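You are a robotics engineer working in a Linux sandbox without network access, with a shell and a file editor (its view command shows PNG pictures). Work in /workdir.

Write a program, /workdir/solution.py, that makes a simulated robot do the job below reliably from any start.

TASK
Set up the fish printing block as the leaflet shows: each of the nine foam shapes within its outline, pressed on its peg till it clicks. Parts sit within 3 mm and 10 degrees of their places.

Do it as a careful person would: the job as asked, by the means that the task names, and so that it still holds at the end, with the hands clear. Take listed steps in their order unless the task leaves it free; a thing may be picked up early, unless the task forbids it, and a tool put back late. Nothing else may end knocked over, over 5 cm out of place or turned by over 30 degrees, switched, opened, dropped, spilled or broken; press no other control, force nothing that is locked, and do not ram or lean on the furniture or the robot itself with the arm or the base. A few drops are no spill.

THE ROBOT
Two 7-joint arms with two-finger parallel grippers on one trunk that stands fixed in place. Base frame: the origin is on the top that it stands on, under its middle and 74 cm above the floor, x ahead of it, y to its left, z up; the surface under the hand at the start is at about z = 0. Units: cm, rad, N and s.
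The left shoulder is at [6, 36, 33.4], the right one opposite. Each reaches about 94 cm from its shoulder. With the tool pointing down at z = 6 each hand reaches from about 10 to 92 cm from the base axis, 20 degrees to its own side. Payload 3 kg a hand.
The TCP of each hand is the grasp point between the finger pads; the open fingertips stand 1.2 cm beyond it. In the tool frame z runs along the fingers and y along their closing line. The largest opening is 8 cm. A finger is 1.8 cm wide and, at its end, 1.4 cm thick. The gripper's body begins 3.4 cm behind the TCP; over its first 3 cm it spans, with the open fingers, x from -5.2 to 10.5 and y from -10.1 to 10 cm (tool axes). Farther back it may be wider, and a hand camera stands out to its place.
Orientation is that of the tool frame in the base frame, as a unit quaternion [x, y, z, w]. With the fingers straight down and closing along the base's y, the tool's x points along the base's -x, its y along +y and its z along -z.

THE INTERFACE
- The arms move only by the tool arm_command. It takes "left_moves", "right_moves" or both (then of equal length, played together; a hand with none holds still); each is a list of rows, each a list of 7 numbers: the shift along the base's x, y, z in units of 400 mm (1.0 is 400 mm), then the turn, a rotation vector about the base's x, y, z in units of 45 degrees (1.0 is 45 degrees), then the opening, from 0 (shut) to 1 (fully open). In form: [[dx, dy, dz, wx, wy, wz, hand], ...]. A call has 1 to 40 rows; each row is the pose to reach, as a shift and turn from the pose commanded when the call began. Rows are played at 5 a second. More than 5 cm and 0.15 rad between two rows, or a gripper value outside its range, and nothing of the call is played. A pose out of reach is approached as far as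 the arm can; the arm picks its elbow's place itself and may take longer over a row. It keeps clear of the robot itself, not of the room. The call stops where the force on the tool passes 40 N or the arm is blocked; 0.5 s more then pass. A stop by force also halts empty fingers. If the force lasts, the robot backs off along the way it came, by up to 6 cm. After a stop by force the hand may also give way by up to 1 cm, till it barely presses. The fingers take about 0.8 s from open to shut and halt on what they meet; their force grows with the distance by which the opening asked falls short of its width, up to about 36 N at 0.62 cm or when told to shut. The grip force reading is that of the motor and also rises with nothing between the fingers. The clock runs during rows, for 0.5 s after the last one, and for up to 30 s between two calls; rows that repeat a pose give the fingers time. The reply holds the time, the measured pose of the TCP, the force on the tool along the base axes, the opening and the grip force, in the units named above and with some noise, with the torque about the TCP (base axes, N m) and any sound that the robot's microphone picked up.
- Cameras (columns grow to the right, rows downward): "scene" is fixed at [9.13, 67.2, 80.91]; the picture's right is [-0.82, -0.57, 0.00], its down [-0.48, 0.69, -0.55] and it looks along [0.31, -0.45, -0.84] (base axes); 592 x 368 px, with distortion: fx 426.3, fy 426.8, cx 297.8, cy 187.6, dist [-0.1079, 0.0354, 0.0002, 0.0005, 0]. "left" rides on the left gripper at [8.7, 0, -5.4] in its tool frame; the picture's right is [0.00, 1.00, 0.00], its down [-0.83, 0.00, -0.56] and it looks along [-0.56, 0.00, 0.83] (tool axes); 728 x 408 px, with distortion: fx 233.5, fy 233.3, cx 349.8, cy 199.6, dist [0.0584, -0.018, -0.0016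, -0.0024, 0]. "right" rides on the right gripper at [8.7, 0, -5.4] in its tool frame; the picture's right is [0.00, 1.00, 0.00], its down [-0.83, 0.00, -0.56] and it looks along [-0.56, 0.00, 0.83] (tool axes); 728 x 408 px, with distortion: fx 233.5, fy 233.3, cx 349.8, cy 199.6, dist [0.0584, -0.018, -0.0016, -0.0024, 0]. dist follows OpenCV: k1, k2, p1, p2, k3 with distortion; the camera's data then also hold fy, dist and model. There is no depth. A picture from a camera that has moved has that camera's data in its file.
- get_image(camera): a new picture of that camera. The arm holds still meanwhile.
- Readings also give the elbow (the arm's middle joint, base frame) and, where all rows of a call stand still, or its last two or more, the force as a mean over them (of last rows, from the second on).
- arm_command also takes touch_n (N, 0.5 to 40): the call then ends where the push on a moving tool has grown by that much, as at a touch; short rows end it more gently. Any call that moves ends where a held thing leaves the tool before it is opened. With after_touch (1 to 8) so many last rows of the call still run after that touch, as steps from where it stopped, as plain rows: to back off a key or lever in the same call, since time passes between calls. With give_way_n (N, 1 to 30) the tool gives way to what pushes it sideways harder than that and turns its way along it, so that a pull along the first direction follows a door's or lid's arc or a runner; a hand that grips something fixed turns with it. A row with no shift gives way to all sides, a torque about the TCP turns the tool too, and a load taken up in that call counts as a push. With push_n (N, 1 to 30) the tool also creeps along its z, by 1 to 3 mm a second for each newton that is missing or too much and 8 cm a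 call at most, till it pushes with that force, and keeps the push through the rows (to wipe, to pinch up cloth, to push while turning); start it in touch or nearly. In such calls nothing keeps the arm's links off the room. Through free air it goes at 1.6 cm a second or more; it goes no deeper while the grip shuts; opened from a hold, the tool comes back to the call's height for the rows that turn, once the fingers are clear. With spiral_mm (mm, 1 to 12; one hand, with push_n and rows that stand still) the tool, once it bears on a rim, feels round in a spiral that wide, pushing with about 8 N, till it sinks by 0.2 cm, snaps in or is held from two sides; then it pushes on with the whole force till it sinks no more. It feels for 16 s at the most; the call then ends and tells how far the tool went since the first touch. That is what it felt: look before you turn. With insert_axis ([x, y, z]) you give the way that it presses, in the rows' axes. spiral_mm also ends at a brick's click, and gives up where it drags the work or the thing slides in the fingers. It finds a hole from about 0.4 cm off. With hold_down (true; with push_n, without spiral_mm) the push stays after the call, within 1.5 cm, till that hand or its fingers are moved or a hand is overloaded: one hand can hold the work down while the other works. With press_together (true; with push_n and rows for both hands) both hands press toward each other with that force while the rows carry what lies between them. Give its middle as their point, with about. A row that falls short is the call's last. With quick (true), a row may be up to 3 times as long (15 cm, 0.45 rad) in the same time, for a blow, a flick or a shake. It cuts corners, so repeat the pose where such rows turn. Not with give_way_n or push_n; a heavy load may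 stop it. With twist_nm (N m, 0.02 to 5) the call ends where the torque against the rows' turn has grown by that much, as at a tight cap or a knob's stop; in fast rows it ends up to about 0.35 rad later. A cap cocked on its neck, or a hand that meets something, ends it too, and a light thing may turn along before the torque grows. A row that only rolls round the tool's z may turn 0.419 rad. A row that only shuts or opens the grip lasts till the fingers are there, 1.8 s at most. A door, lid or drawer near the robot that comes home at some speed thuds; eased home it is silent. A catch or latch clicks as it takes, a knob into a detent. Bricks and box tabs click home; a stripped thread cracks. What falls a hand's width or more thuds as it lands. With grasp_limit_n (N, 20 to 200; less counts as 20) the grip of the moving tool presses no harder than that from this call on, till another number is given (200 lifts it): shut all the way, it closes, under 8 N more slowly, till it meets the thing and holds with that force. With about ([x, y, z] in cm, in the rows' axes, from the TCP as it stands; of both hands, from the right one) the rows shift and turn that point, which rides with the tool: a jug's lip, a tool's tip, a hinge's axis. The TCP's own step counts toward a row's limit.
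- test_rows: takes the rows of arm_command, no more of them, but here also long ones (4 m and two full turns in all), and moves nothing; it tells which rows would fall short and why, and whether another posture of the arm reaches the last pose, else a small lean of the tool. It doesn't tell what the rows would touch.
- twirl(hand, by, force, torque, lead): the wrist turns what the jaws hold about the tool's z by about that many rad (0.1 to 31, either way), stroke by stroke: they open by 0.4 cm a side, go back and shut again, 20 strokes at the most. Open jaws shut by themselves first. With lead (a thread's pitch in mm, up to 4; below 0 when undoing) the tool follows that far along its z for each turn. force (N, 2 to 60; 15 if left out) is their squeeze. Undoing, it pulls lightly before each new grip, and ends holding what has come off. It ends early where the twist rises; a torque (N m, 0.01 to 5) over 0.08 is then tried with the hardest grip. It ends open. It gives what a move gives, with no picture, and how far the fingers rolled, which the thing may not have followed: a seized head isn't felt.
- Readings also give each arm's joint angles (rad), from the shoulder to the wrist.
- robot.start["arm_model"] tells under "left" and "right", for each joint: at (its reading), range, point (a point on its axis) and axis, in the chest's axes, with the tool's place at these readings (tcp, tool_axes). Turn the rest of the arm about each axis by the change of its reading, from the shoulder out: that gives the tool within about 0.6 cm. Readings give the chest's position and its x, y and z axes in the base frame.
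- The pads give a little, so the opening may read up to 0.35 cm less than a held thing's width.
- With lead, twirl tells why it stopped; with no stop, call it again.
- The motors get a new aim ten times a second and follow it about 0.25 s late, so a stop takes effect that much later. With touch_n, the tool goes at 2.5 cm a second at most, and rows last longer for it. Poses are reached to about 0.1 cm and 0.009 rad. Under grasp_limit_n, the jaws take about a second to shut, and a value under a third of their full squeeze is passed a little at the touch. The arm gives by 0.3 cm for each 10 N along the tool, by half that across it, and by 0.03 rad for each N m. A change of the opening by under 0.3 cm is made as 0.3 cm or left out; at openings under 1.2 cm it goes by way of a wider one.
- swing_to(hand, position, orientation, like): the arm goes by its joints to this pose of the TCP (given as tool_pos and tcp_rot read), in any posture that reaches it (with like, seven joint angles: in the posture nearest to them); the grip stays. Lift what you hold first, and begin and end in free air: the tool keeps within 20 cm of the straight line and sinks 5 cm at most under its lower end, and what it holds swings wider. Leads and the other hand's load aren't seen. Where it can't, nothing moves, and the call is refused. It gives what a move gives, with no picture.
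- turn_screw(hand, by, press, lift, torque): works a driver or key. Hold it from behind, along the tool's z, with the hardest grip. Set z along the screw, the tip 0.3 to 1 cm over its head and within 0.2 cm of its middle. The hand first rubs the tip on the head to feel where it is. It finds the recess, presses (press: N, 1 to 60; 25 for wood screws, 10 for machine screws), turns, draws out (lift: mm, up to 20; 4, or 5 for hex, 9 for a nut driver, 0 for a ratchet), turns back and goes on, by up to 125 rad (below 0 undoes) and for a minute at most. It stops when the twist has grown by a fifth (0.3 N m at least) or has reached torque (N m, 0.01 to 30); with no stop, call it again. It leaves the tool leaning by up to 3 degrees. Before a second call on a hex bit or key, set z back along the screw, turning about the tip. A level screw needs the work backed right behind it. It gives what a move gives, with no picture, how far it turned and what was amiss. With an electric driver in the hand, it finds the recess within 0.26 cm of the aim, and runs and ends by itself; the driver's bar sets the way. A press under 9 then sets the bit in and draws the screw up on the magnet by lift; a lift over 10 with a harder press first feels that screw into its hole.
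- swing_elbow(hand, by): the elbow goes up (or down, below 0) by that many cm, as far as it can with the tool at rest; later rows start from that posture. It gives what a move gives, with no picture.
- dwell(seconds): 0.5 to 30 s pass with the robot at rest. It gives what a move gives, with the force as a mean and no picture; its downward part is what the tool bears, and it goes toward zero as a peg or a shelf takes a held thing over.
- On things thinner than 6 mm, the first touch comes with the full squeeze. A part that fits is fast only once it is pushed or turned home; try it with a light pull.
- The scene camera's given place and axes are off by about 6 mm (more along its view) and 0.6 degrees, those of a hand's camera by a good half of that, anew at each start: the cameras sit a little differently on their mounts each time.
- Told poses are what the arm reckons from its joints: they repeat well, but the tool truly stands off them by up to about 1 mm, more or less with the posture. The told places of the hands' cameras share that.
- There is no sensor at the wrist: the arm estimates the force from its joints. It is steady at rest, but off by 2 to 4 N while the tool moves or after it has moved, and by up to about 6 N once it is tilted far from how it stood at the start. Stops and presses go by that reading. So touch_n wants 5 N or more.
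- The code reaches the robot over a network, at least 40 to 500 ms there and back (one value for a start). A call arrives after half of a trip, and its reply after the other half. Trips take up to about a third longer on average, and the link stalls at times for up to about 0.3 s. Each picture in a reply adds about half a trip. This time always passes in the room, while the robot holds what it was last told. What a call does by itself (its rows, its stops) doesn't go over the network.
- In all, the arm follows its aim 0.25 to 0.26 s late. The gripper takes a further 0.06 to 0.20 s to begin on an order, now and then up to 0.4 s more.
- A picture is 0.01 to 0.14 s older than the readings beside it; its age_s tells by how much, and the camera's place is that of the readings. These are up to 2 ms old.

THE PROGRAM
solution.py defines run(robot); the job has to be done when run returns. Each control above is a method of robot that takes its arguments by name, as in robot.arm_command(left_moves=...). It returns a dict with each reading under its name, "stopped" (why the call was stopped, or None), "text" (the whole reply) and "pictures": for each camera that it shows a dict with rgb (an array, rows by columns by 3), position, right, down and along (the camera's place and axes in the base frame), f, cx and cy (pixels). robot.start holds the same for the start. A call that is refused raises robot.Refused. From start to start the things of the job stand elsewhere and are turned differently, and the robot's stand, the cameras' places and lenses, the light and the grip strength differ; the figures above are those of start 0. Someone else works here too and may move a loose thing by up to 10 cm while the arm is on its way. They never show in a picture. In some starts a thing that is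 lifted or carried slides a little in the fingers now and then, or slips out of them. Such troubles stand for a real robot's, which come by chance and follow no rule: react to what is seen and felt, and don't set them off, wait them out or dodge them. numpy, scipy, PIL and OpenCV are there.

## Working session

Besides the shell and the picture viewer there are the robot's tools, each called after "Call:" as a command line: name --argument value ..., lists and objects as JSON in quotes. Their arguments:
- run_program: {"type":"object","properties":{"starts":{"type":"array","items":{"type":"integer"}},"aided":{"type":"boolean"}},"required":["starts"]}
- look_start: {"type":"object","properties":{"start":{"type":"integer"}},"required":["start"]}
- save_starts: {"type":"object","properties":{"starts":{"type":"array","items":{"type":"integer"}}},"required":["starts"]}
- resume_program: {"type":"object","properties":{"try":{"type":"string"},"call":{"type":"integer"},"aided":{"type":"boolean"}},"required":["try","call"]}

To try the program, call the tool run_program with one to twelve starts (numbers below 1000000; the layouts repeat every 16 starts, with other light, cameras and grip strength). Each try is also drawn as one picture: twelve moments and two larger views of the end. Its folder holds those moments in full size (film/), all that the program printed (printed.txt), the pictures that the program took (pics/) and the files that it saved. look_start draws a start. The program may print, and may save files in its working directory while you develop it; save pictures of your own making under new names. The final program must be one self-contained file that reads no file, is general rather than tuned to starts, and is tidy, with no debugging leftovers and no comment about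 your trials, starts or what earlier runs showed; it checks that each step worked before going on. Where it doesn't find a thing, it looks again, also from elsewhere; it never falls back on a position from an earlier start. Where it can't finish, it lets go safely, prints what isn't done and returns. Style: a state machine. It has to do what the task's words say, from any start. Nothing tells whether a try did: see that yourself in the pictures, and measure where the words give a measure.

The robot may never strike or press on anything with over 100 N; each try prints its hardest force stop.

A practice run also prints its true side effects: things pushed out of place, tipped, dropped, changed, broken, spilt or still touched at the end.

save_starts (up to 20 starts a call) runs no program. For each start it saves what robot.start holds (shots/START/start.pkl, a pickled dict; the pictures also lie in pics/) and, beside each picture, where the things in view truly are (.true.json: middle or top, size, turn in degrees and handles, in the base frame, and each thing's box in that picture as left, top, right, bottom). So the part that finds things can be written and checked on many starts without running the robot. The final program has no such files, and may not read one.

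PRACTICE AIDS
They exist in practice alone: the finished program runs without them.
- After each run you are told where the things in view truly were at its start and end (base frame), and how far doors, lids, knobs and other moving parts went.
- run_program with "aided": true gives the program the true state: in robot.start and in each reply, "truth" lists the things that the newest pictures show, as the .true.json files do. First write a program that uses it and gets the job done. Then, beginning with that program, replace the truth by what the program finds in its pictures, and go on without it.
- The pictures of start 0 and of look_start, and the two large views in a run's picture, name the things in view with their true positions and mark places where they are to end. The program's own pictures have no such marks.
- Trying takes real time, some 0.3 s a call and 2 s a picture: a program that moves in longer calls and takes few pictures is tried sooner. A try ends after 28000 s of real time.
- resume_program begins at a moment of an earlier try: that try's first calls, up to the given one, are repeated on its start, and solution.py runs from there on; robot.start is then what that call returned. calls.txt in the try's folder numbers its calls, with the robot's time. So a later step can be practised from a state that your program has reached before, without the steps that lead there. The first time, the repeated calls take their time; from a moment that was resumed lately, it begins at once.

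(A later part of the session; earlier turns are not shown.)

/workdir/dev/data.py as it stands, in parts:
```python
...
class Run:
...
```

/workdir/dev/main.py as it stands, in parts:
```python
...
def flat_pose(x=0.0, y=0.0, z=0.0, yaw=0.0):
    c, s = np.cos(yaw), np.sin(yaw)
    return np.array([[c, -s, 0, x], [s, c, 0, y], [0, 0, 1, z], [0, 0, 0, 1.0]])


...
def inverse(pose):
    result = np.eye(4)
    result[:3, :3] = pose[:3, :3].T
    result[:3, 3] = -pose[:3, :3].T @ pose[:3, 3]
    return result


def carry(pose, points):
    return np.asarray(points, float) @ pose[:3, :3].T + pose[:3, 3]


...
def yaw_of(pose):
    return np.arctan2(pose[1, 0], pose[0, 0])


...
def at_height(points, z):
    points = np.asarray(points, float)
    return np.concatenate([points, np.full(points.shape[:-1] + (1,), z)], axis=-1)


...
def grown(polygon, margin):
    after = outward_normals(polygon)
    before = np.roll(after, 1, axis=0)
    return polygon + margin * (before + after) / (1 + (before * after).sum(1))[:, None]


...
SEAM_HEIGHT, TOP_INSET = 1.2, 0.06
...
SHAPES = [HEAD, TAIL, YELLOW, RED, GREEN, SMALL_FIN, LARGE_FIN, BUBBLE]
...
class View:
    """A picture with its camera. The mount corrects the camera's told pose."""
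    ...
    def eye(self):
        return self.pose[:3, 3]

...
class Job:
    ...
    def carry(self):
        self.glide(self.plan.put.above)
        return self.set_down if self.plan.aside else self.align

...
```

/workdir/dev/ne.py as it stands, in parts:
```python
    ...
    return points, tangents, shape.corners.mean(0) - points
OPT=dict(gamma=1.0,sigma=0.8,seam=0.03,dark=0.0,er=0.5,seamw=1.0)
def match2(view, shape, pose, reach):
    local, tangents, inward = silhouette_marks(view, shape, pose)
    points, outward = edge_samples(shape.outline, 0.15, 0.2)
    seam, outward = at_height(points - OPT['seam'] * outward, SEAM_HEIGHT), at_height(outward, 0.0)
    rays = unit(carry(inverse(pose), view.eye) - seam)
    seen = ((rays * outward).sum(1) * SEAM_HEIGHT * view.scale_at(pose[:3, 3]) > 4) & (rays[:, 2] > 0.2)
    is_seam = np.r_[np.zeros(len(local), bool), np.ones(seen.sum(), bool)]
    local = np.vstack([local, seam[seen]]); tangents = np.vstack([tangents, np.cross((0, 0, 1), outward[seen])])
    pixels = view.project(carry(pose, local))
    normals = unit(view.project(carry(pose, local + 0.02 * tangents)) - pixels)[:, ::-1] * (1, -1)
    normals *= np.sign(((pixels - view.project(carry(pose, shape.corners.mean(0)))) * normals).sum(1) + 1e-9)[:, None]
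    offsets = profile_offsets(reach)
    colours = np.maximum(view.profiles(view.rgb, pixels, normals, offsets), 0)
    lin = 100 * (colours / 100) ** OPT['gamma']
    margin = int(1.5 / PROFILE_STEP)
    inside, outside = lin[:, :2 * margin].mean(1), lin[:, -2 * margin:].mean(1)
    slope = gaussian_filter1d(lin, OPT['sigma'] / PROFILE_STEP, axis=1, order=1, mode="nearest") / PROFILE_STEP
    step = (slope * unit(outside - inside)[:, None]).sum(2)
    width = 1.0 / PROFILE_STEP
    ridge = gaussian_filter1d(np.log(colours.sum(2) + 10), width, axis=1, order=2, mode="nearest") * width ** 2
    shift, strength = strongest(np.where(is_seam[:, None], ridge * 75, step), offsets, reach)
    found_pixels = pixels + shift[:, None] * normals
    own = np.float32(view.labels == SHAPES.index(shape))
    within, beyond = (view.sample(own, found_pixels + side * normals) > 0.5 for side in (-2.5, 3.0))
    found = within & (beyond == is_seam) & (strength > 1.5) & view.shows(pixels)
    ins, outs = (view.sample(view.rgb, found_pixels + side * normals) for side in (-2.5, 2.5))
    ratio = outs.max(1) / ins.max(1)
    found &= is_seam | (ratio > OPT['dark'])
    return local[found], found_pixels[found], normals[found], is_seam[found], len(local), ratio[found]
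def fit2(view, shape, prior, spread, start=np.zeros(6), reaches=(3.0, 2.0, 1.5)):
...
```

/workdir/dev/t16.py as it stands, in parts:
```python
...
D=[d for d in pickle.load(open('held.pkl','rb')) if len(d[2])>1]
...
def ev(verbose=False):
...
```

View /workdir/pics/a.png

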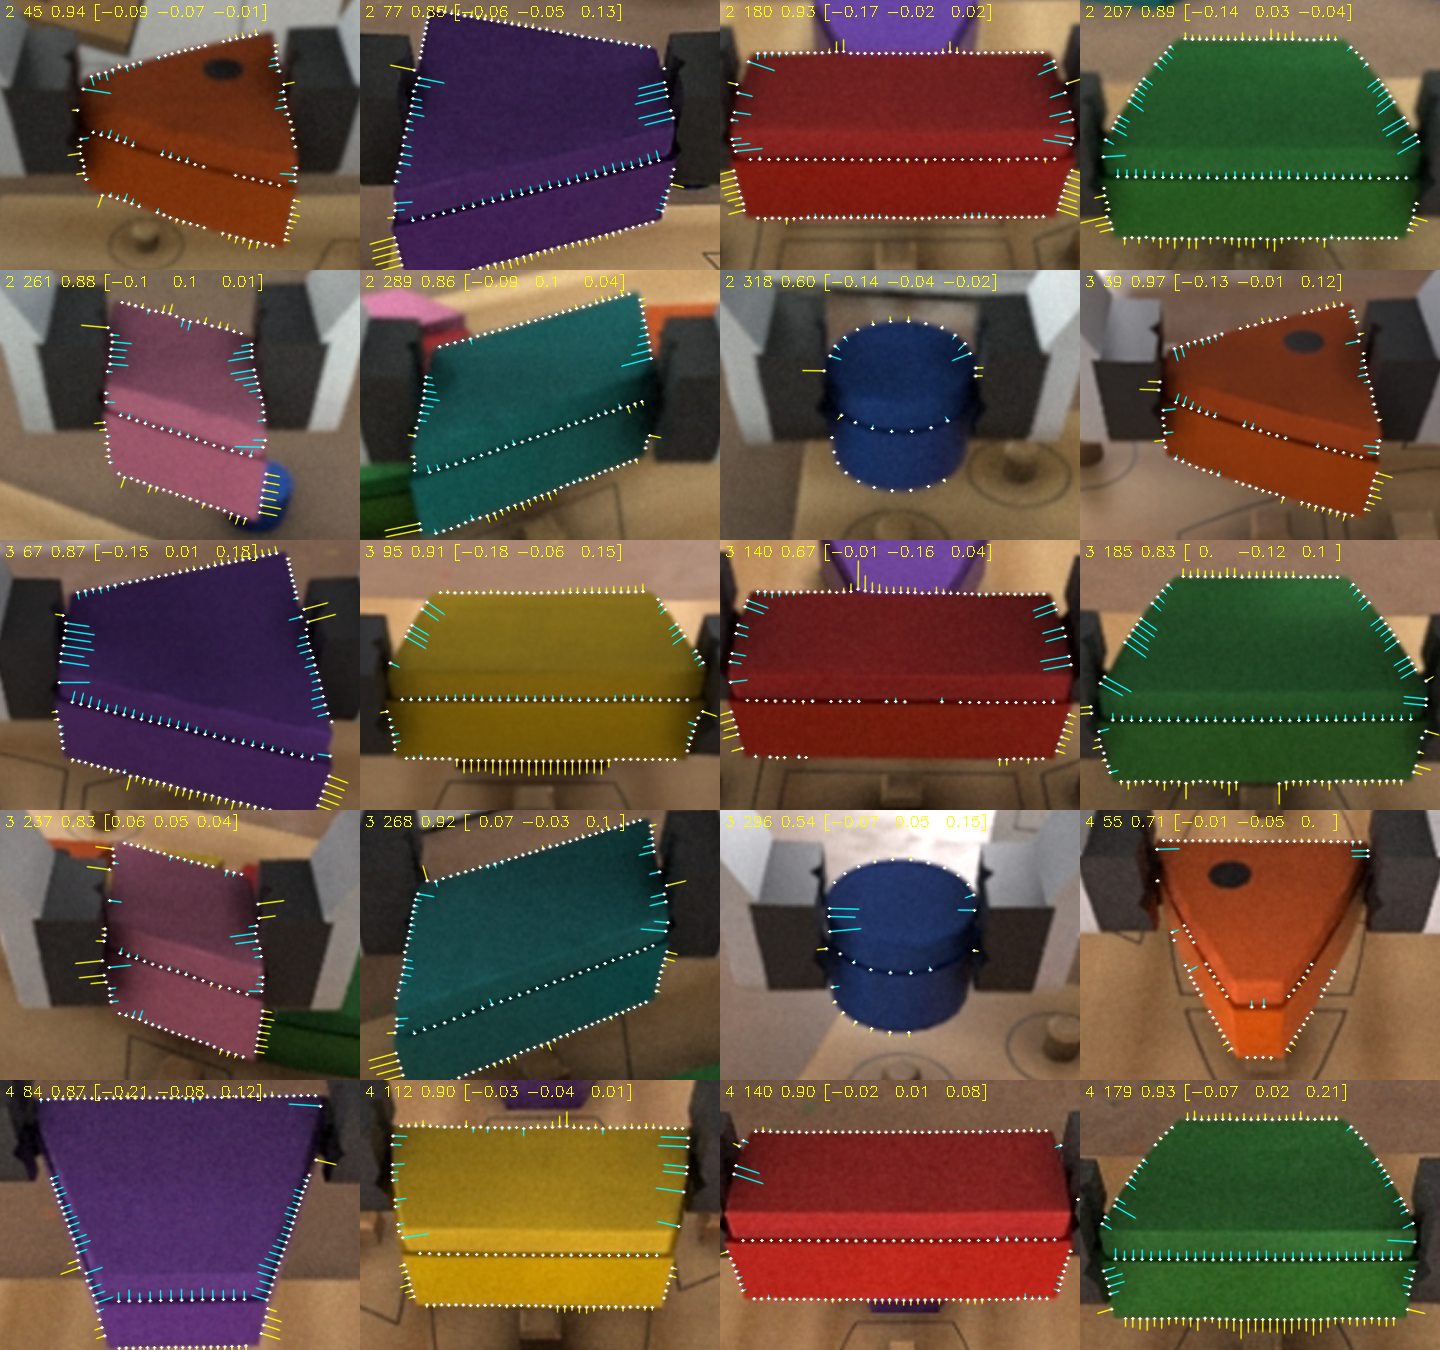

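```bash
cd /workdir/dev; python - <<'E'
s=open('ne.py').read()
s=s.replace("""    seam, outward = at_height(points - OPT['seam'] * outward, SEAM_HEIGHT), at_height(outward, 0.0)""","""    seam, outward = at_height(points + OPT['seam'] * ((OPT['s']-1)*points - OPT['d'] * outward), OPT['h']), at_height(outward, 0.0)""")
s=s.replace("seam=0.03","seam=0.5,s=1.0,d=0.06,h=1.2,T=1.7")
s+='''
def remodel():
    for sh in SHAPES:
        top=grown(sh.outline*OPT['s'],-OPT['d'])
        sh.corners=np.vstack([at_height(sh.outline,0.0),at_height(sh.outline,OPT['h']),at_height(top,OPT['T'])])
'''
open('ne.py','w').write(s)
E
cat > t18.py <<'E'
from t16 import *
from scipy.optimize import minimize
OPT.update(er=0,gamma=float(sys.argv[1]),dark=0.5)
items=[]
for name,sn,seq in D:
    sh=next(s for s in SHAPES if s.name==sn); d=seq[1]
    pose,share,M,r,er=fit2(d['v'],sh,d['tool']@d['held'],(.5,.5,.5,.1,.1,.1),reaches=(4,3,2,1.5))
    if share>0.5: items.append([d['v'],sh,pose])
def cost(**kw):
    OPT.update(kw); remodel(); c=[]
    for v,sh,p in items:
        pose,share,M,r,er=fit2(v,sh,p,(.5,.5,.5,.1,.1,.1),reaches=(2.5,2))
        c.append(np.mean(np.log(1+(r/0.3)**2)))
    return np.mean(c)
for s_,d_ in ((1,0.06),(1,0.09),(1,0.12),(1,0.15),(0.97,0),(0.96,0),(0.95,0),(0.94,0),(0.93,0),(0.97,0.04)):
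    print(s_,d_,['%.3f'%cost(s=s_,d=d_,h=h) for h in (1.15,1.2,1.25,1.3)],flush=True)
E
python t18.py 1.0; python t18.py 2.2
```

```text
1 0.06 ['0.835', '0.554', '0.464', '0.633']
1 0.09 ['0.696', '0.439', '0.498', '0.783']
1 0.12 ['0.565', '0.405', '0.633', '0.882']
1 0.15 ['0.511', '0.498', '0.773', '0.600']
0.97 0 ['0.848', '0.579', '0.470', '0.622']
0.96 0 ['0.772', '0.482', '0.453', '0.699']
0.95 0 ['0.686', '0.421', '0.510', '0.801']
0.94 0 ['0.598', '0.397', '0.608', '0.902']
0.93 0 ['0.541', '0.444', '0.701', '0.800']
0.97 0.04 ['0.663', '0.393', '0.516', '0.810']
1 0.06 ['0.844', '0.544', '0.370', '0.522']
1 0.09 ['0.728', '0.418', '0.381', '0.658']
1 0.12 ['0.593', '0.354', '0.502', '0.796']
1 0.15 ['0.518', '0.420', '0.662', '0.698']
0.97 0 ['0.873', '0.559', '0.372', '0.519']
0.96 0 ['0.788', '0.481', '0.363', '0.599']
0.95 0 ['0.700', '0.388', '0.404', '0.695']
0.94 0 ['0.610', '0.350', '0.492', '0.791']
0.93 0 ['0.539', '0.380', '0.582', '0.815']
0.97 0.04 ['0.684', '0.377', '0.397', '0.695']
```

```bash
cd /workdir/dev; cat > t19.py <<'E'
exec(open('t18.py').read().split("for s_,d_")[0])
allitems=items
for sh in SHAPES:
    items=[it for it in allitems if it[1] is sh]
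    print(sh.name,len(items),'d',['%.2f'%cost(s=1,d=d,h=1.2) for d in (0.06,0.08,0.1,0.12,0.14,0.16)],'s',['%.2f'%cost(s=s,d=0,h=1.2) for s in (0.97,0.96,0.95,0.94,0.93,0.92,0.9)],flush=True)
items=allitems
for T in (1.65,1.7,1.75):
    print(T,['%.3f'%cost(s=0.94,d=0,h=h,T=T) for h in (1.15,1.175,1.2,1.225,1.25)])
for f in (0.3,0.5,0.7,1): print(f,['%.3f'%cost(s=s,d=0,h=1.2,T=1.7,seam=f) for s in (0.93,0.94,0.95,0.96)])
E
python t19.py 2.2
```

```text
head 3 d ['0.53', '0.48', '0.42', '0.41', '0.46', '0.61'] s ['0.57', '0.54', '0.51', '0.46', '0.43', '0.42', '0.44']
tail 3 d ['0.66', '0.58', '0.49', '0.41', '0.38', '0.40'] s ['0.66', '0.58', '0.49', '0.41', '0.37', '0.42', '0.42']
yellow stripe 2 d ['0.42', '0.38', '0.33', '0.29', '0.28', '0.31'] s ['0.40', '0.34', '0.27', '0.28', '0.29', '0.31', '0.24']
red stripe 4 d ['0.35', '0.36', '0.35', '0.36', '0.34', '0.33'] s ['0.33', '0.32', '0.32', '0.37', '0.40', '0.43', '0.34']
green stripe 5 d ['0.84', '0.66', '0.47', '0.30', '0.29', '0.44'] s ['0.76', '0.56', '0.36', '0.29', '0.44', '0.68', '0.65']
small fin 2 d ['0.50', '0.47', '0.47', '0.34', '0.40', '0.39'] s ['0.62', '0.58', '0.49', '0.43', '0.47', '0.47', '0.35']
large fin 2 d ['0.38', '0.30', '0.25', '0.27', '0.34', '0.39'] s ['0.38', '0.34', '0.29', '0.28', '0.34', '0.41', '0.47']
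bubble 4 d ['0.46', '0.29', '0.29', '0.41', '0.50', '0.71'] s ['0.58', '0.51', '0.38', '0.30', '0.28', '0.30', '0.44']
1.65 ['0.633', '0.493', '0.420', '0.434', '0.513']
1.7 ['0.610', '0.466', '0.350', '0.378', '0.492']
1.75 ['0.627', '0.487', '0.400', '0.431', '0.537']
0.3 ['0.401', '0.408', '0.470', '0.539']
0.5 ['0.380', '0.350', '0.388', '0.481']
0.7 ['0.430', '0.362', '0.354', '0.437']
1 ['0.568', '0.456', '0.358', '0.378']
```

```bash
cd /workdir/dev; cat > t20.py <<'E'
from t16 import *
np.set_printoptions(precision=3)
for kw in (dict(s=1,d=0.12,gamma=2.2,er=0,dark=0.5),dict(dark=0),dict(dark=0.8),dict(gamma=1.6,dark=0.5),dict(gamma=1.0),dict(gamma=2.2,er=0.2),dict(er=0,s=0.94,d=0),dict(s=0.97,d=0.05)):
    OPT.update(kw); remodel(); ev()
OPT.update(s=1,d=0.12); remodel(); np.set_printoptions(precision=2); ev(True)
E
python t20.py | cut -c1-170
```

```text
{'gamma': 2.2, 'sigma': 0.8, 'seam': 0.5, 's': 1, 'd': 0.12, 'h': 1.2, 'T': 1.7, 'dark': 0.5, 'er': 0, 'seamw': 1.0} 
   rep [0.058 0.041 0.059] bias [ 0.01  -0.022 -0.01 ] sd [0.104 0.081 0.084] er 0.00 0.00 res 0.12 share 0.71
{'gamma': 2.2, 'sigma': 0.8, 'seam': 0.5, 's': 1, 'd': 0.12, 'h': 1.2, 'T': 1.7, 'dark': 0, 'er': 0, 'seamw': 1.0} 
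   rep [0.058 0.034 0.053] bias [ 0.001 -0.019  0.001] sd [0.08  0.077 0.079] er 0.00 0.00 res 0.14 share 0.79
{'gamma': 2.2, 'sigma': 0.8, 'seam': 0.5, 's': 1, 'd': 0.12, 'h': 1.2, 'T': 1.7, 'dark': 0.8, 'er': 0, 'seamw': 1.0} 
   rep [0.053 0.046 0.041] bias [ 0.007 -0.022  0.008] sd [0.078 0.071 0.09 ] er 0.00 0.00 res 0.10 share 0.70
{'gamma': 1.6, 'sigma': 0.8, 'seam': 0.5, 's': 1, 'd': 0.12, 'h': 1.2, 'T': 1.7, 'dark': 0.5, 'er': 0, 'seamw': 1.0} 
   rep [0.036 0.043 0.043] bias [-0.001 -0.023 -0.002] sd [0.087 0.081 0.083] er 0.00 0.00 res 0.11 share 0.73
{'gamma': 1.0, 'sigma': 0.8, 'seam': 0.5, 's': 1, 'd': 0.12, 'h': 1.2, 'T': 1.7, 'dark': 0.5, 'er': 0, 'seamw': 1.0} 
   rep [0.071 0.037 0.038] bias [-0.022 -0.018  0.015] sd [0.1   0.08  0.077] er 0.00 0.00 res 0.13 share 0.74
{'gamma': 2.2, 'sigma': 0.8, 'seam': 0.5, 's': 1, 'd': 0.12, 'h': 1.2, 'T': 1.7, 'dark': 0.5, 'er': 0.2, 'seamw': 1.0} 
   rep [0.043 0.038 0.052] bias [-0.003 -0.021 -0.001] sd [0.086 0.086 0.092] er 0.06 0.16 res 0.12 share 0.71
{'gamma': 2.2, 'sigma': 0.8, 'seam': 0.5, 's': 0.94, 'd': 0, 'h': 1.2, 'T': 1.7, 'dark': 0.5, 'er': 0, 'seamw': 1.0} 
   rep [0.05  0.046 0.053] bias [ 0.006 -0.023  0.01 ] sd [0.094 0.084 0.077] er 0.00 0.00 res 0.11 share 0.71
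{'gamma': 2.2, 'sigma': 0.8, 'seam': 0.5, 's': 0.97, 'd': 0.05, 'h': 1.2, 'T': 1.7, 'dark': 0.5, 'er': 0, 'seamw': 1.0} 
   rep [0.043 0.043 0.053] bias [ 0.001 -0.024  0.01 ] sd [0.091 0.085 0.071] er 0.00 0.00 res 0.11 share 0.71
2 39 head     grasp 0.65 er 0.00 rms 0.40 [-0.13  0.01  0.75] err [-0.13  0.01 -0.04] rot [ 0.7 -0.4 -0.8]
2 45 head     align 0.64 er 0.00 rms 0.30 [ 0.11 -0.05  0.68] err [ 0.09 -0.07 -0.14] rot [-0.1 -0.9 -1. ]
2 48 head     align 0.71 er 0.00 rms 0.37 [ 0.07 -0.01  0.69] err [ 0.09 -0.09 -0.2 ] rot [-0.  -0.9 -1.1]
2 51 head     lower 0.62 er 0.00 rms 0.38 [ 0.04 -0.04  0.69] err [ 0.01 -0.02 -0.1 ] rot [-0.1 -0.9 -1.1]
2 71 tail     grasp 0.73 er 0.00 rms 0.22 [-0.18 -0.02  0.87] err [ 0.   -0.04  0.16] rot [ 0.1 -0.1  0. ]
2 77 tail     align 0.80 er 0.00 rms 0.24 [-0.06 -0.07  0.81] err [ 0.03 -0.02  0.05] rot [ 0.6 -0.2  0.1]
2 80 tail     align 0.80 er 0.00 rms 0.30 [-0.11 -0.03  0.8 ] err [-0.   -0.08  0.07] rot [ 0.4 -0.2  0.1]
2 83 tail     lower 0.79 er 0.00 rms 0.24 [-0.13 -0.04  0.83] err [ 0.02 -0.06  0.14] rot [ 0.3 -0.2  0.1]
2 177 red stri grasp 0.77 er 0.00 rms 0.38 [-0.13 -0.01  0.8 ] err [-0.19  0.03 -0.02] rot [ 0.3 -1.2  0.3]
2 180 red stri align 0.88 er 0.00 rms 0.28 [ 0.   -0.02  0.81] err [ 0.01 -0.02 -0.12] rot [ 0.8 -0.4  1.2]
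2 183 red stri align 0.79 er 0.00 rms 0.25 [-0.01 -0.02  0.74] err [-0.08  0.04 -0.14] rot [ 0.6 -0.2  0.5]
2 186 red stri lower 0.79 er 0.00 rms 0.29 [-0.09 -0.04  0.79] err [-0.14  0.01 -0.02] rot [ 0.3 -0.7  0.1]
2 204 green st grasp 0.83 er 0.00 rms 0.33 [-1.45  0.05  0.74] err [ 0.    0.09 -0.07] rot [0.6 0.5 0.4]
2 207 green st align 0.88 er 0.00 rms 0.20 [-1.49 -0.03  0.75] err [-0.01  0.04 -0.13] rot [ 0.2  0.4 -0.5]
2 210 green st align 0.64 er 0.00 rms 0.32 [-1.45 -0.07  0.76] err [-0.01  0.01 -0.11] rot [-0.3  0.5 -1.2]
2 227 green st grasp 0.61 er 0.00 rms 0.38 [-1.39 -0.04  0.85] err [ 0.04 -0.01 -0.06] rot [0.3 0.8 0.6]
2 230 green st align 0.89 er 0.00 rms 0.20 [-1.46  0.02  0.85] err [-0.03  0.05 -0.16] rot [0.1 0.6 0.7]
2 233 green st align 0.71 er 0.00 rms 0.28 [-1.5   0.    0.86] err [-0.09 -0.02 -0.07] rot [0.1 0.5 0.3]
2 236 green st lower 0.54 er 0.00 rms 0.26 [-1.49  0.    0.83] err [-0.05  0.01 -0.1 ] rot [ 0.1 -0.3  0.2]
2 254 small fi grasp 0.78 er 0.00 rms 0.31 [ 0.3  -0.01  0.82] err [ 0.    0.01 -0.01] rot [-0.8  0.2 -0.6]
2 261 small fi align 0.72 er 0.00 rms 0.29 [0.24 0.02 0.82] err [-0.07  0.09 -0.03] rot [-0.2  0.7 -1. ]
2 264 small fi align 0.68 er 0.00 rms 0.38 [0.26 0.04 0.8 ] err [-0.04  0.04 -0.08] rot [ 0.  -0.1 -0.2]
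2 267 small fi lower 0.59 er 0.00 rms 0.34 [0.21 0.05 0.81] err [-0.04  0.08 -0.05] rot [-0.4  0.5 -0.3]
2 286 large fi grasp 0.87 er 0.00 rms 0.25 [-0.69 -0.    0.81] err [ 0.01  0.02 -0.06] rot [-0.2 -0.1  0.4]
2 289 large fi align 0.73 er 0.00 rms 0.25 [-0.65  0.08  0.77] err [ 0.08  0.11 -0.08] rot [ 0.1 -0.3  0.5]
2 292 large fi align 0.71 er 0.00 rms 0.25 [-0.72  0.13  0.83] err [ 0.01  0.07 -0.03] rot [-0.2  0.1  0.1]
2 295 large fi lower 0.61 er 0.00 rms 0.28 [-0.75  0.08  0.8 ] err [ 0.    0.1  -0.03] rot [-0.4  0.1 -0.1]
2 315 bubble   grasp 0.55 er 0.00 rms 0.22 [ 0.03 -0.07  0.78] err [ 0.08 -0.06 -0.1 ] rot [ 0.1 -0.6 -0. ]
2 318 bubble   align 0.50 er 0.00 rms 0.31 [ 0.06 -0.06  0.76] err [ 0.06 -0.04 -0.17] rot [-0.  -0.7  0. ]
2 321 bubble   align 0.51 er 0.00 rms 0.47 [ 0.07 -0.05  0.75] err [ 0.1  -0.05 -0.11] rot [ 0.2 -0.2 -0. ]
2 324 bubble   lower 0.46 er 0.00 rms 0.43 [-0.04 -0.03  0.85] err [-0.03 -0.08 -0.1 ] rot [ 0.6  0.  -0. ]
2 342 bubble   grasp 0.52 er 0.00 rms 0.54 [-0.06 -0.01  0.77] err [-0.06  0.03 -0.09] rot [ 0.1 -0.  -0. ]
2 345 bubble   align 0.52 er 0.00 rms 0.22 [-0.02 -0.06  0.71] err [-0.01 -0.   -0.17] rot [-0.   0.5 -0. ]
2 348 bubble   align 0.50 er 0.00 rms 0.22 [-0.12 -0.02  0.78] err [-0.06 -0.04 -0.12] rot [-0.2  0.5  0. ]
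2 351 bubble   lower 0.43 er 0.00 rms 0.25 [-0.1  -0.04  0.77] err [-0.07  0.02 -0.06] rot [-0.3  0.8  0. ]
3 36 head     grasp 0.78 er 0.00 rms 0.37 [ 0.04 -0.03  0.89] err [-0.04 -0.01  0.12] rot [ 0.4 -0.9 -1. ]
3 39 head     align 0.81 er 0.00 rms 0.34 [ 0.08 -0.02  0.84] err [ 0.01 -0.    0.01] rot [-0.4 -1.3 -1.4]
3 42 head     align 0.70 er 0.00 rms 0.42 [0.1  0.01 0.88] err [0.06 0.03 0.05] rot [-0.3 -1.  -1.1]
3 45 head     lower 0.60 er 0.00 rms 0.40 [ 0.04 -0.    0.83] err [-0.03  0.05  0.05] rot [-0.1 -0.8 -0.8]
3 64 tail     grasp 0.76 er 0.00 rms 0.19 [ 0.04 -0.06  0.75] err [ 0.07 -0.1   0.12] rot [-0.5  0.  -0.3]
3 67 tail     align 0.79 er 0.00 rms 0.21 [-0.07  0.01  0.75] err [-0.06  0.    0.1 ] rot [-0.4 -0.1 -0.5]
3 70 tail     align 0.78 er 0.00 rms 0.32 [-0.09 -0.03  0.79] err [-0.09 -0.03  0.11] rot [-0.1 -0.2 -0.5]
3 73 tail     lower 0.81 er 0.00 rms 0.25 [-0.08 -0.02  0.78] err [-0.07  0.04  0.13] rot [-0.  -0.  -0.4]
3 92 yellow s grasp 0.34 er 0.00 rms 0.04 [-0.86 -0.04  0.64] err [ 0.1  -0.06  0.08] rot [-0.3 -0.   0.6]
3 95 yellow s align 0.69 er 0.00 rms 0.27 [-1.06 -0.1   0.7 ] err [-0.11 -0.07  0.09] rot [-0.3  0.3  0.6]
3 98 yellow s align 0.73 er 0.00 rms 0.25 [-1.06 -0.05  0.75] err [-0.14 -0.08  0.16] rot [-0.4  0.4  0.8]
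3 101 yellow s lower 0.62 er 0.00 rms 0.34 [-1.09 -0.08  0.77] err [-0.16 -0.09  0.1 ] rot [0.1 0.5 0.1]
3 137 red stri grasp 0.81 er 0.00 rms 0.28 [-0.05 -0.1   0.82] err [-0.03 -0.14  0.1 ] rot [ 0.7 -1.   0.7]
3 140 red stri align 0.61 er 0.00 rms 0.32 [ 0.01 -0.12  1.03] err [ 0.09 -0.15 -0.05] rot [ 0.2 -0.8 -0.3]
3 155 red stri grasp 0.81 er 0.00 rms 0.44 [-0.01 -0.03  0.84] err [ 0.06 -0.08  0.08] rot [ 0.2 -0.8  0.1]
3 158 red stri align 0.66 er 0.00 rms 0.21 [-0.01 -0.12  0.77] err [ 0.05 -0.13  0.  ] rot [ 0.2 -0.3 -0.1]
3 161 red stri align 0.37 er 0.00 rms 0.25 [-0.06 -0.12  0.86] err [-0.04 -0.14  0.02] rot [ 0.4 -0.5  0.6]
3 164 red stri lower 0.30 er 0.00 rms 0.29 [-0.09 -0.05  0.83] err [-0.05 -0.1   0.08] rot [-1.8 -0.6 -3.6]
3 182 green st grasp 0.86 er 0.00 rms 0.34 [-1.38 -0.09  0.79] err [ 0.06 -0.16  0.05] rot [0.3 0.4 0.5]
3 185 green st align 0.85 er 0.00 rms 0.28 [-1.35 -0.09  0.8 ] err [ 0.09 -0.14  0.03] rot [0.  0.3 0.3]
3 188 green st align 0.69 er 0.00 rms 0.27 [-1.34  0.07  0.86] err [-0.01 -0.14  0.01] rot [0.3 2.  5.1]
3 203 green st grasp 0.84 er 0.00 rms 0.37 [-1.4 -0.1  0.7] err [ 0.13 -0.09  0.02] rot [0.5 0.5 1. ]
3 206 green st align 0.86 er 0.00 rms 0.25 [-1.48 -0.06  0.76] err [ 0.04 -0.1  -0.02] rot [0.1 0.3 0.3]
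3 209 green st align 0.76 er 0.00 rms 0.23 [-1.49 -0.03  0.77] err [ 0.05 -0.13  0.02] rot [-0.1  0.2  0.2]
3 212 green st lower 0.52 er 0.00 rms 0.22 [-1.51 -0.08  0.74] err [ 0.04 -0.13  0.04] rot [0.2 0.1 0.4]
3 234 small fi grasp 0.70 er 0.00 rms 0.40 [-0.48  0.02  0.71] err [0.18 0.03 0.04] rot [0.3 0.4 0.4]
3 237 small fi align 0.57 er 0.00 rms 0.46 [-0.51  0.04  0.76] err [0.02 0.05 0.04] rot [0.7 0.3 0.7]
3 240 small fi align 0.61 er 0.00 rms 0.53 [-0.44  0.05  0.73] err [0.18 0.08 0.01] rot [-0.3  0.4  0.2]
3 243 small fi lower 0.63 er 0.00 rms 0.40 [-0.46  0.04  0.72] err [ 0.07  0.08 -0.04] rot [ 0.1  0.2 -0.1]
3 265 large fi grasp 0.82 er 0.00 rms 0.19 [ 0.73 -0.12  0.82] err [ 0.06 -0.1   0.03] rot [0.6 0.4 0.8]
3 268 large fi align 0.87 er 0.00 rms 0.18 [ 0.79 -0.06  0.81] err [ 0.2  -0.02 -0.01] rot [0.1 0.  0.6]
3 271 large fi align 0.80 er 0.00 rms 0.28 [ 0.79 -0.06  0.85] err [ 0.17 -0.07 -0.01] rot [ 0.5 -0.3  0.1]
3 274 large fi lower 0.53 er 0.00 rms 0.20 [ 0.85 -0.06  0.79] err [ 0.21 -0.03  0.01] rot [-0.2  0.2  0.8]
3 293 bubble   grasp 0.54 er 0.00 rms 0.28 [-0.02 -0.02  0.74] err [ 0.15  0.03 -0.02] rot [-0.3 -0.  -0. ]
3 296 bubble   align 0.42 er 0.00 rms 0.49 [-0.08  0.01  0.79] err [0.11 0.04 0.01] rot [-0.3  0.3 -0. ]
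3 299 bubble   align 0.37 er 0.00 rms 0.49 [-0.01 -0.03  0.78] err [0.13 0.03 0.02] rot [-0.3 -1.1 -0. ]
3 302 bubble   lower 0.38 er 0.00 rms 0.27 [-0.06  0.01  0.8 ] err [0.13 0.01 0.03] rot [-0.2 -0.2 -0. ]
3 321 bubble   grasp 0.60 er 0.00 rms 0.45 [ 0.02 -0.07  0.73] err [-0.   -0.09  0.02] rot [-0.3  0.2 -0. ]
3 324 bubble   align 0.56 er 0.00 rms 0.33 [ 0.11 -0.13  0.72] err [ 0.18 -0.15 -0.01] rot [-0.1  0.5  0. ]
3 327 bubble   align 0.52 er 0.00 rms 0.50 [ 0.08 -0.13  0.76] err [ 0.12 -0.15 -0.08] rot [-0.5  0.3 -0. ]
3 330 bubble   lower 0.48 er 0.00 rms 0.55 [ 0.1  -0.12  0.74] err [ 0.12 -0.11 -0.05] rot [-0.1  0.1 -0. ]
3 361 bubble   grasp 0.48 er 0.00 rms 0.55 [ 0.34 -0.02  0.57] err [ 0.24 -0.02 -0.15] rot [-2.5 -0.3  0. ]
3 364 bubble   align 0.50 er 0.00 rms 0.30 [0.05 0.02 0.99] err [-0.15  0.02  0.01] rot [ 3.   0.9 -0. ]
3 379 bubble   grasp 0.53 er 0.00 rms 0.52 [ 0.04 -0.01  0.78] err [-0.09  0.01  0.05] rot [-0.   1.1  0. ]
3 382 bubble   align 0.59 er 0.00 rms 0.36 [-0.01  0.02  1.01] err [-0.1   0.04 -0.05] rot [-1.3  0.4  0. ]
3 385 bubble   align 0.60 er 0.00 rms 0.40 [ 0.03 -0.01  0.95] err [-0.08 -0.02 -0.01] rot [-1.4  0.5  0. ]
3 388 bubble   lower 0.49 er 0.00 rms 0.40 [-0.09  0.02  0.99] err [-0.16  0.01  0.07] rot [-1.9  0.4 -0. ]
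3 403 bubble   grasp 0.46 er 0.00 rms 0.62 [0.02 0.01 0.81] err [-0.02  0.02  0.03] rot [ 0.1 -1.3 -0. ]
3 406 bubble   align 0.54 er 0.00 rms 0.36 [0.01 0.03 0.82] err [-0.16 -0.01  0.02] rot [-0.3 -1.  -0. ]
3 409 bubble   align 0.50 er 0.00 rms 0.27 [0.05 0.04 0.78] err [-0.05 -0.03  0.03] rot [-0.2 -0.8 -0. ]
3 412 bubble   lower 0.56 er 0.00 rms 0.41 [-0.03 -0.    0.81] err [-0.14 -0.07 -0.01] rot [-1.  -0.7  0. ]
4 51 head     grasp 0.62 er 0.00 rms 0.43 [1.31 0.06 0.84] err [0.02 0.05 0.05] rot [-0.1 -2.1 -0.4]
4 55 head     align 0.65 er 0.00 rms 0.30 [ 1.32 -0.1   0.77] err [ 0.01 -0.05 -0.02] rot [-0.  -1.3 -0.1]
4 58 head     align 0.65 er 0.00 rms 0.33 [ 1.34 -0.1   0.82] err [-0.03 -0.09 -0.02] rot [-0.  -1.7  0.1]
4 61 head     lower 0.50 er 0.00 rms 0.35 [ 1.36 -0.07  0.71] err [ 0.09 -0.08 -0.07] rot [-0.  -0.7 -0.2]
4 80 tail     grasp 0.86 er 0.00 rms 0.24 [ 1.69 -0.01  0.86] err [0.02 0.06 0.01] rot [0.1 0.2 0.3]
4 84 tail     align 0.86 er 0.00 rms 0.45 [ 1.62 -0.11  0.97] err [-0.14 -0.09  0.03] rot [-0.  -1.   0.2]
4 87 tail     align 0.83 er 0.00 rms 0.52 [ 1.56 -0.08  0.93] err [-0.16 -0.02  0.1 ] rot [-0.2 -1.3 -0. ]
4 90 tail     lower 0.86 er 0.00 rms 0.40 [ 1.63 -0.13  0.93] err [-0.04 -0.08  0.02] rot [ 0.4 -0.7  0.9]
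4 109 yellow s grasp 0.36 er 0.00 rms 0.05 [0.95 0.09 0.84] err [-0.05  0.09 -0.02] rot [-0.3 -0.1 -0.2]
4 112 yellow s align 0.60 er 0.00 rms 0.23 [ 0.97 -0.07  0.82] err [-0.01 -0.04 -0.03] rot [-0.2 -0.3 -0.1]
4 115 yellow s align 0.54 er 0.00 rms 0.28 [0.84 0.   0.97] err [-0.13 -0.04  0.05] rot [ 0.4 -2.   0.7]
4 118 yellow s lower 0.53 er 0.00 rms 0.34 [ 0.99 -0.08  0.79] err [ 0.06 -0.1  -0.11] rot [ 0.5 -0.7  0.5]
4 137 red stri grasp 0.81 er 0.00 rms 0.27 [-0.01 -0.08  0.8 ] err [-0.   -0.04  0.08] rot [ 0.1  0.8 -0.1]
4 140 red stri align 0.79 er 0.00 rms 0.23 [0.06 0.05 0.75] err [ 0.04 -0.    0.01] rot [-0.2 -0.   0.3]
4 143 red stri align 0.47 er 0.00 rms 0.27 [0.01 0.04 0.8 ] err [0.06 0.02 0.06] rot [-0.1  0.5  0.1]
4 146 red stri lower 0.23 er 0.00 rms 0.39 [0.04 0.   0.77] err [0.09 0.   0.05] rot [ 0.6  0.9 -1.2]
4 176 green st grasp 0.90 er 0.00 rms 0.26 [-1.53 -0.03  0.88] err [-0.02  0.03  0.08] rot [ 0.1  0.  -0.1]
4 179 green st align 0.84 er 0.00 rms 0.27 [-1.46  0.02  0.9 ] err [0.1  0.02 0.09] rot [-0.2  0.3 -0.5]
4 182 green st align 0.74 er 0.00 rms 0.21 [-1.53  0.03  0.88] err [0.04 0.06 0.05] rot [ 0.   0.2 -0. ]
4 185 green st lower 0.55 er 0.00 rms 0.23 [-1.5   0.    0.85] err [0.03 0.04 0.03] rot [ 0.   0.2 -0.3]
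{'gamma': 2.2, 'sigma': 0.8, 'seam': 0.5, 's': 1, 'd': 0.12, 'h': 1.2, 'T': 1.7, 'dark': 0.5, 'er': 0, 'seamw': 1.0} 
   rep [0.06 0.04 0.06] bias [ 0.01 -0.02 -0.01] sd [0.1  0.08 0.08] er 0.00 0.00 res 0.12 share 0.71
```

```bash
cd /workdir/dev; cat > t21.py <<'E'
from t16 import *
OPT.update(s=1,d=0.12,gamma=1.8,er=0,dark=0); remodel()
for name,sn,seq in D[:14]:
    sh=next(s for s in SHAPES if s.name==sn)
    for d in seq:
        v=d['v']; C=inverse(d['tool'])@v.told
        pose,share,M,r,er=fit2(v,sh,d['tool']@seq[1]['held'],(.5,.5,.5,.1,.1,.1),reaches=(4,3,2,1.5))
        nominal=np.eye(4); nominal[:3,:3]=np.array([[0,1,0],[-np.cos(CAMERA_TILT),0,-np.sin(CAMERA_TILT)],[-np.sin(CAMERA_TILT),0,np.cos(CAMERA_TILT)]]).T; nominal[:3,3]=CAMERA_IN_TOOL
        print(name[-1],d['i'],d['state'][:5],tw(C@inverse(nominal)),'%.2f'%d['pic']['age_s'],carry(inverse(d['tool'])@pose,mid(sh)),carry(nominal@inverse(v.told)@pose,mid(sh)))
E
python t21.py
```

```text
2 39 grasp [-0.12  0.    0.01 -0.04  0.09  0.06] 0.04 [-0.1   0.01  0.74] [0.01 0.01 0.73]
2 45 align [ 0.03 -0.07 -0.02 -0.   -0.03  0.02] 0.03 [ 0.07 -0.06  0.7 ] [0.04 0.01 0.72]
2 48 align [ 0.   -0.03 -0.01  0.06 -0.09  0.02] 0.04 [ 0.08 -0.01  0.69] [0.08 0.01 0.7 ]
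2 51 lower [-0.01 -0.05 -0.02  0.07 -0.12  0.03] 0.03 [ 0.05 -0.04  0.69] [0.06 0.01 0.71]
2 71 grasp [-0.05 -0.02  0.15  0.03  0.06 -0.05] 0.05 [-0.16 -0.03  0.86] [-0.11 -0.01  0.71]
2 77 align [-0.   -0.07  0.13  0.02  0.14  0.01] 0.04 [-0.09 -0.07  0.83] [-0.09 -0.01  0.7 ]
2 80 align [-0.03 -0.02  0.11 -0.03  0.06 -0.  ] 0.04 [-0.12 -0.03  0.82] [-0.1  -0.    0.71]
2 83 lower [-0.02 -0.04  0.12  0.02  0.06 -0.02] 0.05 [-0.13 -0.05  0.83] [-0.1  -0.    0.71]
2 177 grasp [-0.13 -0.01  0.   -0.    0.07  0.03] 0.03 [-0.11  0.02  0.8 ] [0.01 0.02 0.79]
2 180 align [-0.09 -0.05  0.07 -0.01  0.13 -0.19] 0.03 [-0.05 -0.02  0.85] [0.04 0.02 0.78]
2 183 align [-0.09 -0.05 -0.01 -0.08  0.01  0.02] 0.04 [-0.03 -0.03  0.76] [0.07 0.02 0.77]
2 186 lower [-0.1  -0.06 -0.   -0.08  0.04 -0.02] 0.04 [-0.08 -0.04  0.79] [0.02 0.02 0.79]
2 204 grasp [-0.09  0.05 -0.    0.02 -0.    0.11] 0.04 [-1.49  0.06  0.77] [-1.4   0.01  0.77]
2 207 align [-0.1  -0.04 -0.01 -0.2  -0.03  0.07] 0.05 [-1.52 -0.04  0.77] [-1.42  0.    0.78]
2 210 align [-0.09 -0.09  0.02 -0.12 -0.03  0.01] 0.03 [-1.5  -0.07  0.79] [-1.41  0.01  0.77]
2 227 grasp [-0.04 -0.09  0.03 -0.11 -0.03  0.1 ] 0.03 [-1.38 -0.04  0.86] [-1.35  0.05  0.83]
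2 230 align [-0.08 -0.04  0.01 -0.02 -0.13 -0.08] 0.03 [-1.5   0.02  0.87] [-1.42  0.06  0.86]
2 233 align [-0.1  -0.05  0.01 -0.08 -0.11  0.04] 0.03 [-1.52  0.    0.87] [-1.41  0.06  0.86]
2 236 lower [-0.12 -0.06  0.03 -0.15  0.06 -0.04] 0.04 [-1.52  0.01  0.85] [-1.39  0.06  0.81]
2 254 grasp [ 0.04 -0.   -0.02  0.07 -0.11 -0.01] 0.06 [ 0.37 -0.    0.78] [0.33 0.   0.79]
2 261 align [-0.12  0.    0.04  0.03 -0.03 -0.02] 0.04 [0.26 0.02 0.81] [0.37 0.01 0.77]
2 264 align [-0.1   0.02  0.02 -0.01  0.08  0.04] 0.05 [0.27 0.04 0.79] [0.36 0.02 0.77]
2 267 lower [-0.12  0.04  0.02 -0.01  0.14  0.01] 0.06 [0.24 0.05 0.79] [0.36 0.01 0.78]
2 286 grasp [-0.09 -0.02  0.05  0.    0.02  0.05] 0.05 [-0.7  -0.    0.82] [-0.61  0.02  0.77]
2 289 align [-0.05  0.07  0.01 -0.01  0.11  0.04] 0.05 [-0.69  0.08  0.8 ] [-0.63  0.02  0.79]
2 292 align [-0.06  0.11  0.03 -0.02  0.02 -0.01] 0.04 [-0.72  0.12  0.83] [-0.66  0.01  0.8 ]
2 295 lower [-0.07  0.06 -0.02 -0.    0.1   0.05] 0.05 [-0.72  0.07  0.78] [-0.66  0.01  0.8 ]
2 315 grasp [-0.02 -0.09 -0.01 -0.06 -0.16 -0.04] 0.05 [ 0.02 -0.06  0.78] [0.04 0.02 0.79]
2 318 align [-0.01 -0.08 -0.01  0.07 -0.13  0.07] 0.02 [ 0.03 -0.06  0.78] [0.04 0.02 0.8 ]
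2 321 align [ 0.03 -0.06 -0.04  0.03 -0.13 -0.02] 0.06 [ 0.07 -0.04  0.76] [0.03 0.01 0.8 ]
2 324 lower [ 0.   -0.04  0.01  0.04 -0.12 -0.03] 0.04 [ 0.01 -0.03  0.82] [0.01 0.01 0.81]
2 342 grasp [-0.13 -0.03  0.04 -0.13  0.03  0.  ] 0.05 [-0.09 -0.01  0.79] [0.04 0.02 0.74]
2 345 align [-0.08 -0.09 -0.02  0.01  0.01  0.03] 0.03 [-0.05 -0.06  0.73] [0.03 0.03 0.75]
2 348 align [-0.12 -0.05  0.02  0.    0.02  0.07] 0.03 [-0.08 -0.03  0.76] [0.04 0.02 0.74]
2 351 lower [-0.08 -0.07 -0.   -0.2   0.02  0.04] 0.05 [-0.09 -0.04  0.77] [-0.01  0.03  0.77]
3 36 grasp [-0.07  0.    0.14  0.14 -0.01  0.05] 0.03 [ 0.05 -0.03  0.88] [ 0.13 -0.04  0.74]
3 39 align [-0.09  0.    0.12  0.11 -0.06 -0.1 ] 0.03 [ 0.06 -0.03  0.86] [ 0.15 -0.03  0.74]
3 42 align [-0.06  0.03  0.15  0.04 -0.06 -0.07] 0.05 [ 0.08 -0.    0.9 ] [ 0.14 -0.03  0.75]
3 45 lower [-0.13  0.01  0.11  0.06 -0.1  -0.11] 0.05 [ 0.01 -0.02  0.85] [ 0.14 -0.03  0.75]
3 64 grasp [-0.02 -0.05  0.12  0.04 -0.   -0.14] 0.04 [-0.   -0.08  0.78] [ 0.01 -0.03  0.66]
3 67 align [-0.11  0.02  0.11  0.07 -0.01 -0.11] 0.03 [-0.1  -0.    0.77] [ 0.01 -0.02  0.66]
3 70 align [-0.09 -0.    0.12  0.17 -0.05 -0.04] 0.04 [-0.09 -0.03  0.79] [-0.01 -0.03  0.67]
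3 73 lower [-0.07  0.01  0.12  0.04 -0.11 -0.09] 0.02 [-0.08 -0.02  0.79] [-0.   -0.03  0.67]
3 92 grasp [ 0.03  0.02  0.1  -0.06  0.05 -0.04] 0.02 [-0.97 -0.01  0.71] [-1.   -0.04  0.6 ]
3 95 align [-0.07 -0.06  0.1  -0.03  0.06  0.  ] 0.03 [-1.07 -0.09  0.71] [-1.   -0.04  0.61]
3 98 align [-0.07 -0.01  0.14  0.04  0.14 -0.09] 0.03 [-1.09 -0.05  0.76] [-1.01 -0.04  0.61]
3 101 lower [-0.06 -0.05  0.14  0.07  0.09 -0.02] 0.05 [-1.06 -0.08  0.75] [-1.01 -0.03  0.61]
3 137 grasp [-0.01 -0.07 -0.04  0.05 -0.1  -0.02] 0.04 [-0.01 -0.1   0.8 ] [-0.   -0.03  0.84]
3 140 align [-0.03 -0.1  -0.02 -0.02 -0.11 -0.05] 0.02 [-0.05 -0.13  1.07] [-0.01 -0.03  1.09]
3 155 grasp [ 0.04 -0.03 -0.01  0.03 -0.12 -0.01] 0.03 [ 0.02 -0.06  0.82] [-0.02 -0.02  0.84]
3 158 align [-0.05 -0.1  -0.03 -0.02 -0.08  0.01] 0.03 [-0.05 -0.12  0.8 ] [-0.   -0.03  0.83]
3 161 align [-0.04 -0.06  0.02  0.07  0.06 -0.06] 0.03 [-0.09 -0.1   0.87] [-0.05 -0.04  0.85]
3 164 lower [-0.04 -0.08 -0.03 -0.06 -0.1  -0.07] 0.05 [-0.13 -0.11  0.85] [-0.08 -0.03  0.88]
```

```bash
cd /workdir/dev; cat > t22.py <<'E'
from data import *
from main import *
np.set_printoptions(precision=3)
for name in ('015_start2','015_start3'):
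    R=Run(name)
    for side in ('left','right'):
        v0=View(R.start['pictures'][side],table_tint=(0,0)); t0=flat_pose(*R.start[side+'_tool_pos']); t0[:3,:3]=Rotation.from_quat(R.start[side+'_tcp_rot']).as_matrix(); C=inverse(t0)@v0.told
        print(name,side,'C',C[:3,3])
        rows=[]
        for i,S in R.snaps.items():
            if S['side']!=side: continue
            p=R.log[i][2]['pictures'][side]; d=np.array(p['position'])-(S['tool']@C)[:3,3]
            rows.append((i,S['state'],R.log[i-1][0],S['tool'],d,S['joints']))
        A=np.vstack([np.hstack([np.eye(3),r[3][:3,:3]]) for r in rows]); b=np.concatenate([r[4] for r in rows]); x=np.linalg.lstsq(A,b,rcond=None)[0]
        print('  fit',x,'rms before',b.reshape(-1,3).std(0),'after',(b-A@x).reshape(-1,3).std(0))
        if name=='015_start2' and side=='left':
            for r in rows[:45]: print('    ',r[0],r[1][:6],r[2][:5],r[3][:3,3].round(1),int(np.degrees(yaw_of(r[3]))),r[4])
E
python t22.py
```

```text
015_start2 left C [ 8.719 -0.06  -5.387]
  fit [-0.053 -0.062  0.041 -0.059  0.061  0.034] rms before [0.048 0.059 0.023] after [0.015 0.019 0.022]
     9 survey swing [28.6 14.  36. ] 180 [0.03 0.03 0.03]
     11 survey swing [32.  18.  38.6] 179 [-0.025 -0.015 -0.046]
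     13 calibr swing [42.5  1.2 14.3] 179 [-0.039  0.003 -0.05 ]
     15 calibr swing [38.7  0.6 11.3] 119 [ 0.059 -0.09   0.039]
     17 calibr swing [38.8  1.8 11.3] -120 [-0.061 -0.007 -0.034]
     19 calibr swing [38.2  1.2 10.4] 179 [ 0.018 -0.053  0.018]
     35 approa swing [ 13.7 -13.   11.6] 42 [-0.072 -0.147  0.012]
     39 grasp arm_c [ 13.6 -13.1   1.7] 43 [-0.057 -0.149  0.019]
     45 align swing [37.7  8.  11.6] -175 [-0.009 -0.007  0.027]
     48 align arm_c [37.8  7.8  5.9] -176 [0.007 0.041 0.007]
     51 lower arm_c [37.8  7.9  5. ] -175 [0.012 0.019 0.012]
     55 check_ arm_c [37.8  7.9 10.7] -175 [ 0.003 -0.    -0.031]
     123 approa swing [47.7 23.  11.6] 157 [ 0.028  0.011 -0.015]
     126 recove arm_c [47.6 23.  14. ] 157 [ 0.006 -0.072  0.016]
     128 approa swing [47.5 22.9 11.7] 159 [ 0.017 -0.005  0.008]
     131 recove arm_c [47.5 22.9 14. ] 159 [ 0.028 -0.017  0.026]
     133 approa swing [47.5 23.  11.7] 158 [ 0.002 -0.023  0.029]
     136 recove arm_c [47.5 23.  14. ] 158 [ 0.022 -0.033 -0.001]
     138 approa swing [47.6 23.  11.8] 159 [ 0.023 -0.049  0.008]
     141 recove arm_c [47.6 23.  14. ] 159 [ 0.043 -0.039 -0.002]
     143 approa swing [47.6 22.9 11.8] 158 [ 0.032 -0.003 -0.011]
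     146 recove arm_c [47.5 23.  14. ] 158 [ 0.052 -0.013  0.029]
     148 approa swing [47.6 22.9 11.8] 159 [ 0.013 -0.029 -0.002]
     151 recove arm_c [47.6 22.9 14. ] 159 [ 0.054  0.019 -0.024]
     153 approa swing [47.6 23.  11.7] 158 [ 0.02  -0.065  0.019]
     156 recove arm_c [47.5 23.  14. ] 158 [ 0.027 -0.011  0.046]
     158 approa swing [47.6 22.9 11.8] 159 [ 0.037 -0.015  0.008]
     161 recove arm_c [47.5 23.  14. ] 159 [ 0.018 -0.017  0.036]
     163 approa swing [47.5 23.  11.8] 158 [-0.    -0.035 -0.021]
     166 recove arm_c [47.5 23.  14. ] 158 [ 0.027 -0.011  0.046]
     168 approa swing [47.5 22.9 11.8] 159 [ 0.023  0.011 -0.002]
     171 recove arm_c [47.6 23.  14. ] 159 [ 0.034 -0.021  0.016]
     173 approa swing [ 30.1 -20.1  11.8] 50 [-0.041 -0.152 -0.021]
     177 grasp arm_c [ 30.2 -20.    1.7] 52 [-0.049 -0.158  0.019]
     180 align arm_c [38.1  1.4  7.3] 93 [-0.006 -0.122 -0.034]
     183 align arm_c [38.4  1.1  5.8] 93 [ 0.015 -0.113  0.023]
     186 lower arm_c [38.2  1.2  4.9] 93 [ 0.002 -0.122  0.02 ]
     190 check_ arm_c [38.2  1.3 10.8] 93 [ 0.005 -0.103 -0.009]
     200 approa swing [19.8  0.6 11.6] 7 [-0.09  -0.125 -0.001]
     204 grasp arm_c [19.6  0.5  1.7] 5 [-0.095 -0.142  0.016]
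     207 align arm_c [38.3 -1.   7.3] 93 [ 0.015 -0.12   0.015]
     210 align arm_c [38.4 -1.   5.8] 94 [-0.03  -0.112 -0.01 ]
     212 recove arm_c [38.3 -1.1  7.2] 94 [ 0.02  -0.112  0.   ]
     223 approa arm_c [37.2 27.9 11.8] 134 [ 0.023 -0.078  0.01 ]
     227 grasp arm_c [37.  27.8  1.8] 134 [ 0.018 -0.06  -0.018]
015_start2 right C [ 8.66  0.03 -5.25]
  fit [ 0.011  0.041 -0.089  0.012 -0.031 -0.126] rms before [0.039 0.029 0.024] after [0.028 0.016 0.023]
015_start3 left C [ 8.761  0.01  -5.372]
  fit [-0.095  0.025  0.044 -0.101 -0.008  0.012] rms before [0.074 0.062 0.022] after [0.021 0.019 0.02 ]
015_start3 right C [ 8.62  0.02 -5.29]
  fit [ 0.045  0.013 -0.056  0.035 -0.019 -0.043] rms before [0.036 0.031 0.023] after [0.025 0.026 0.023]
```

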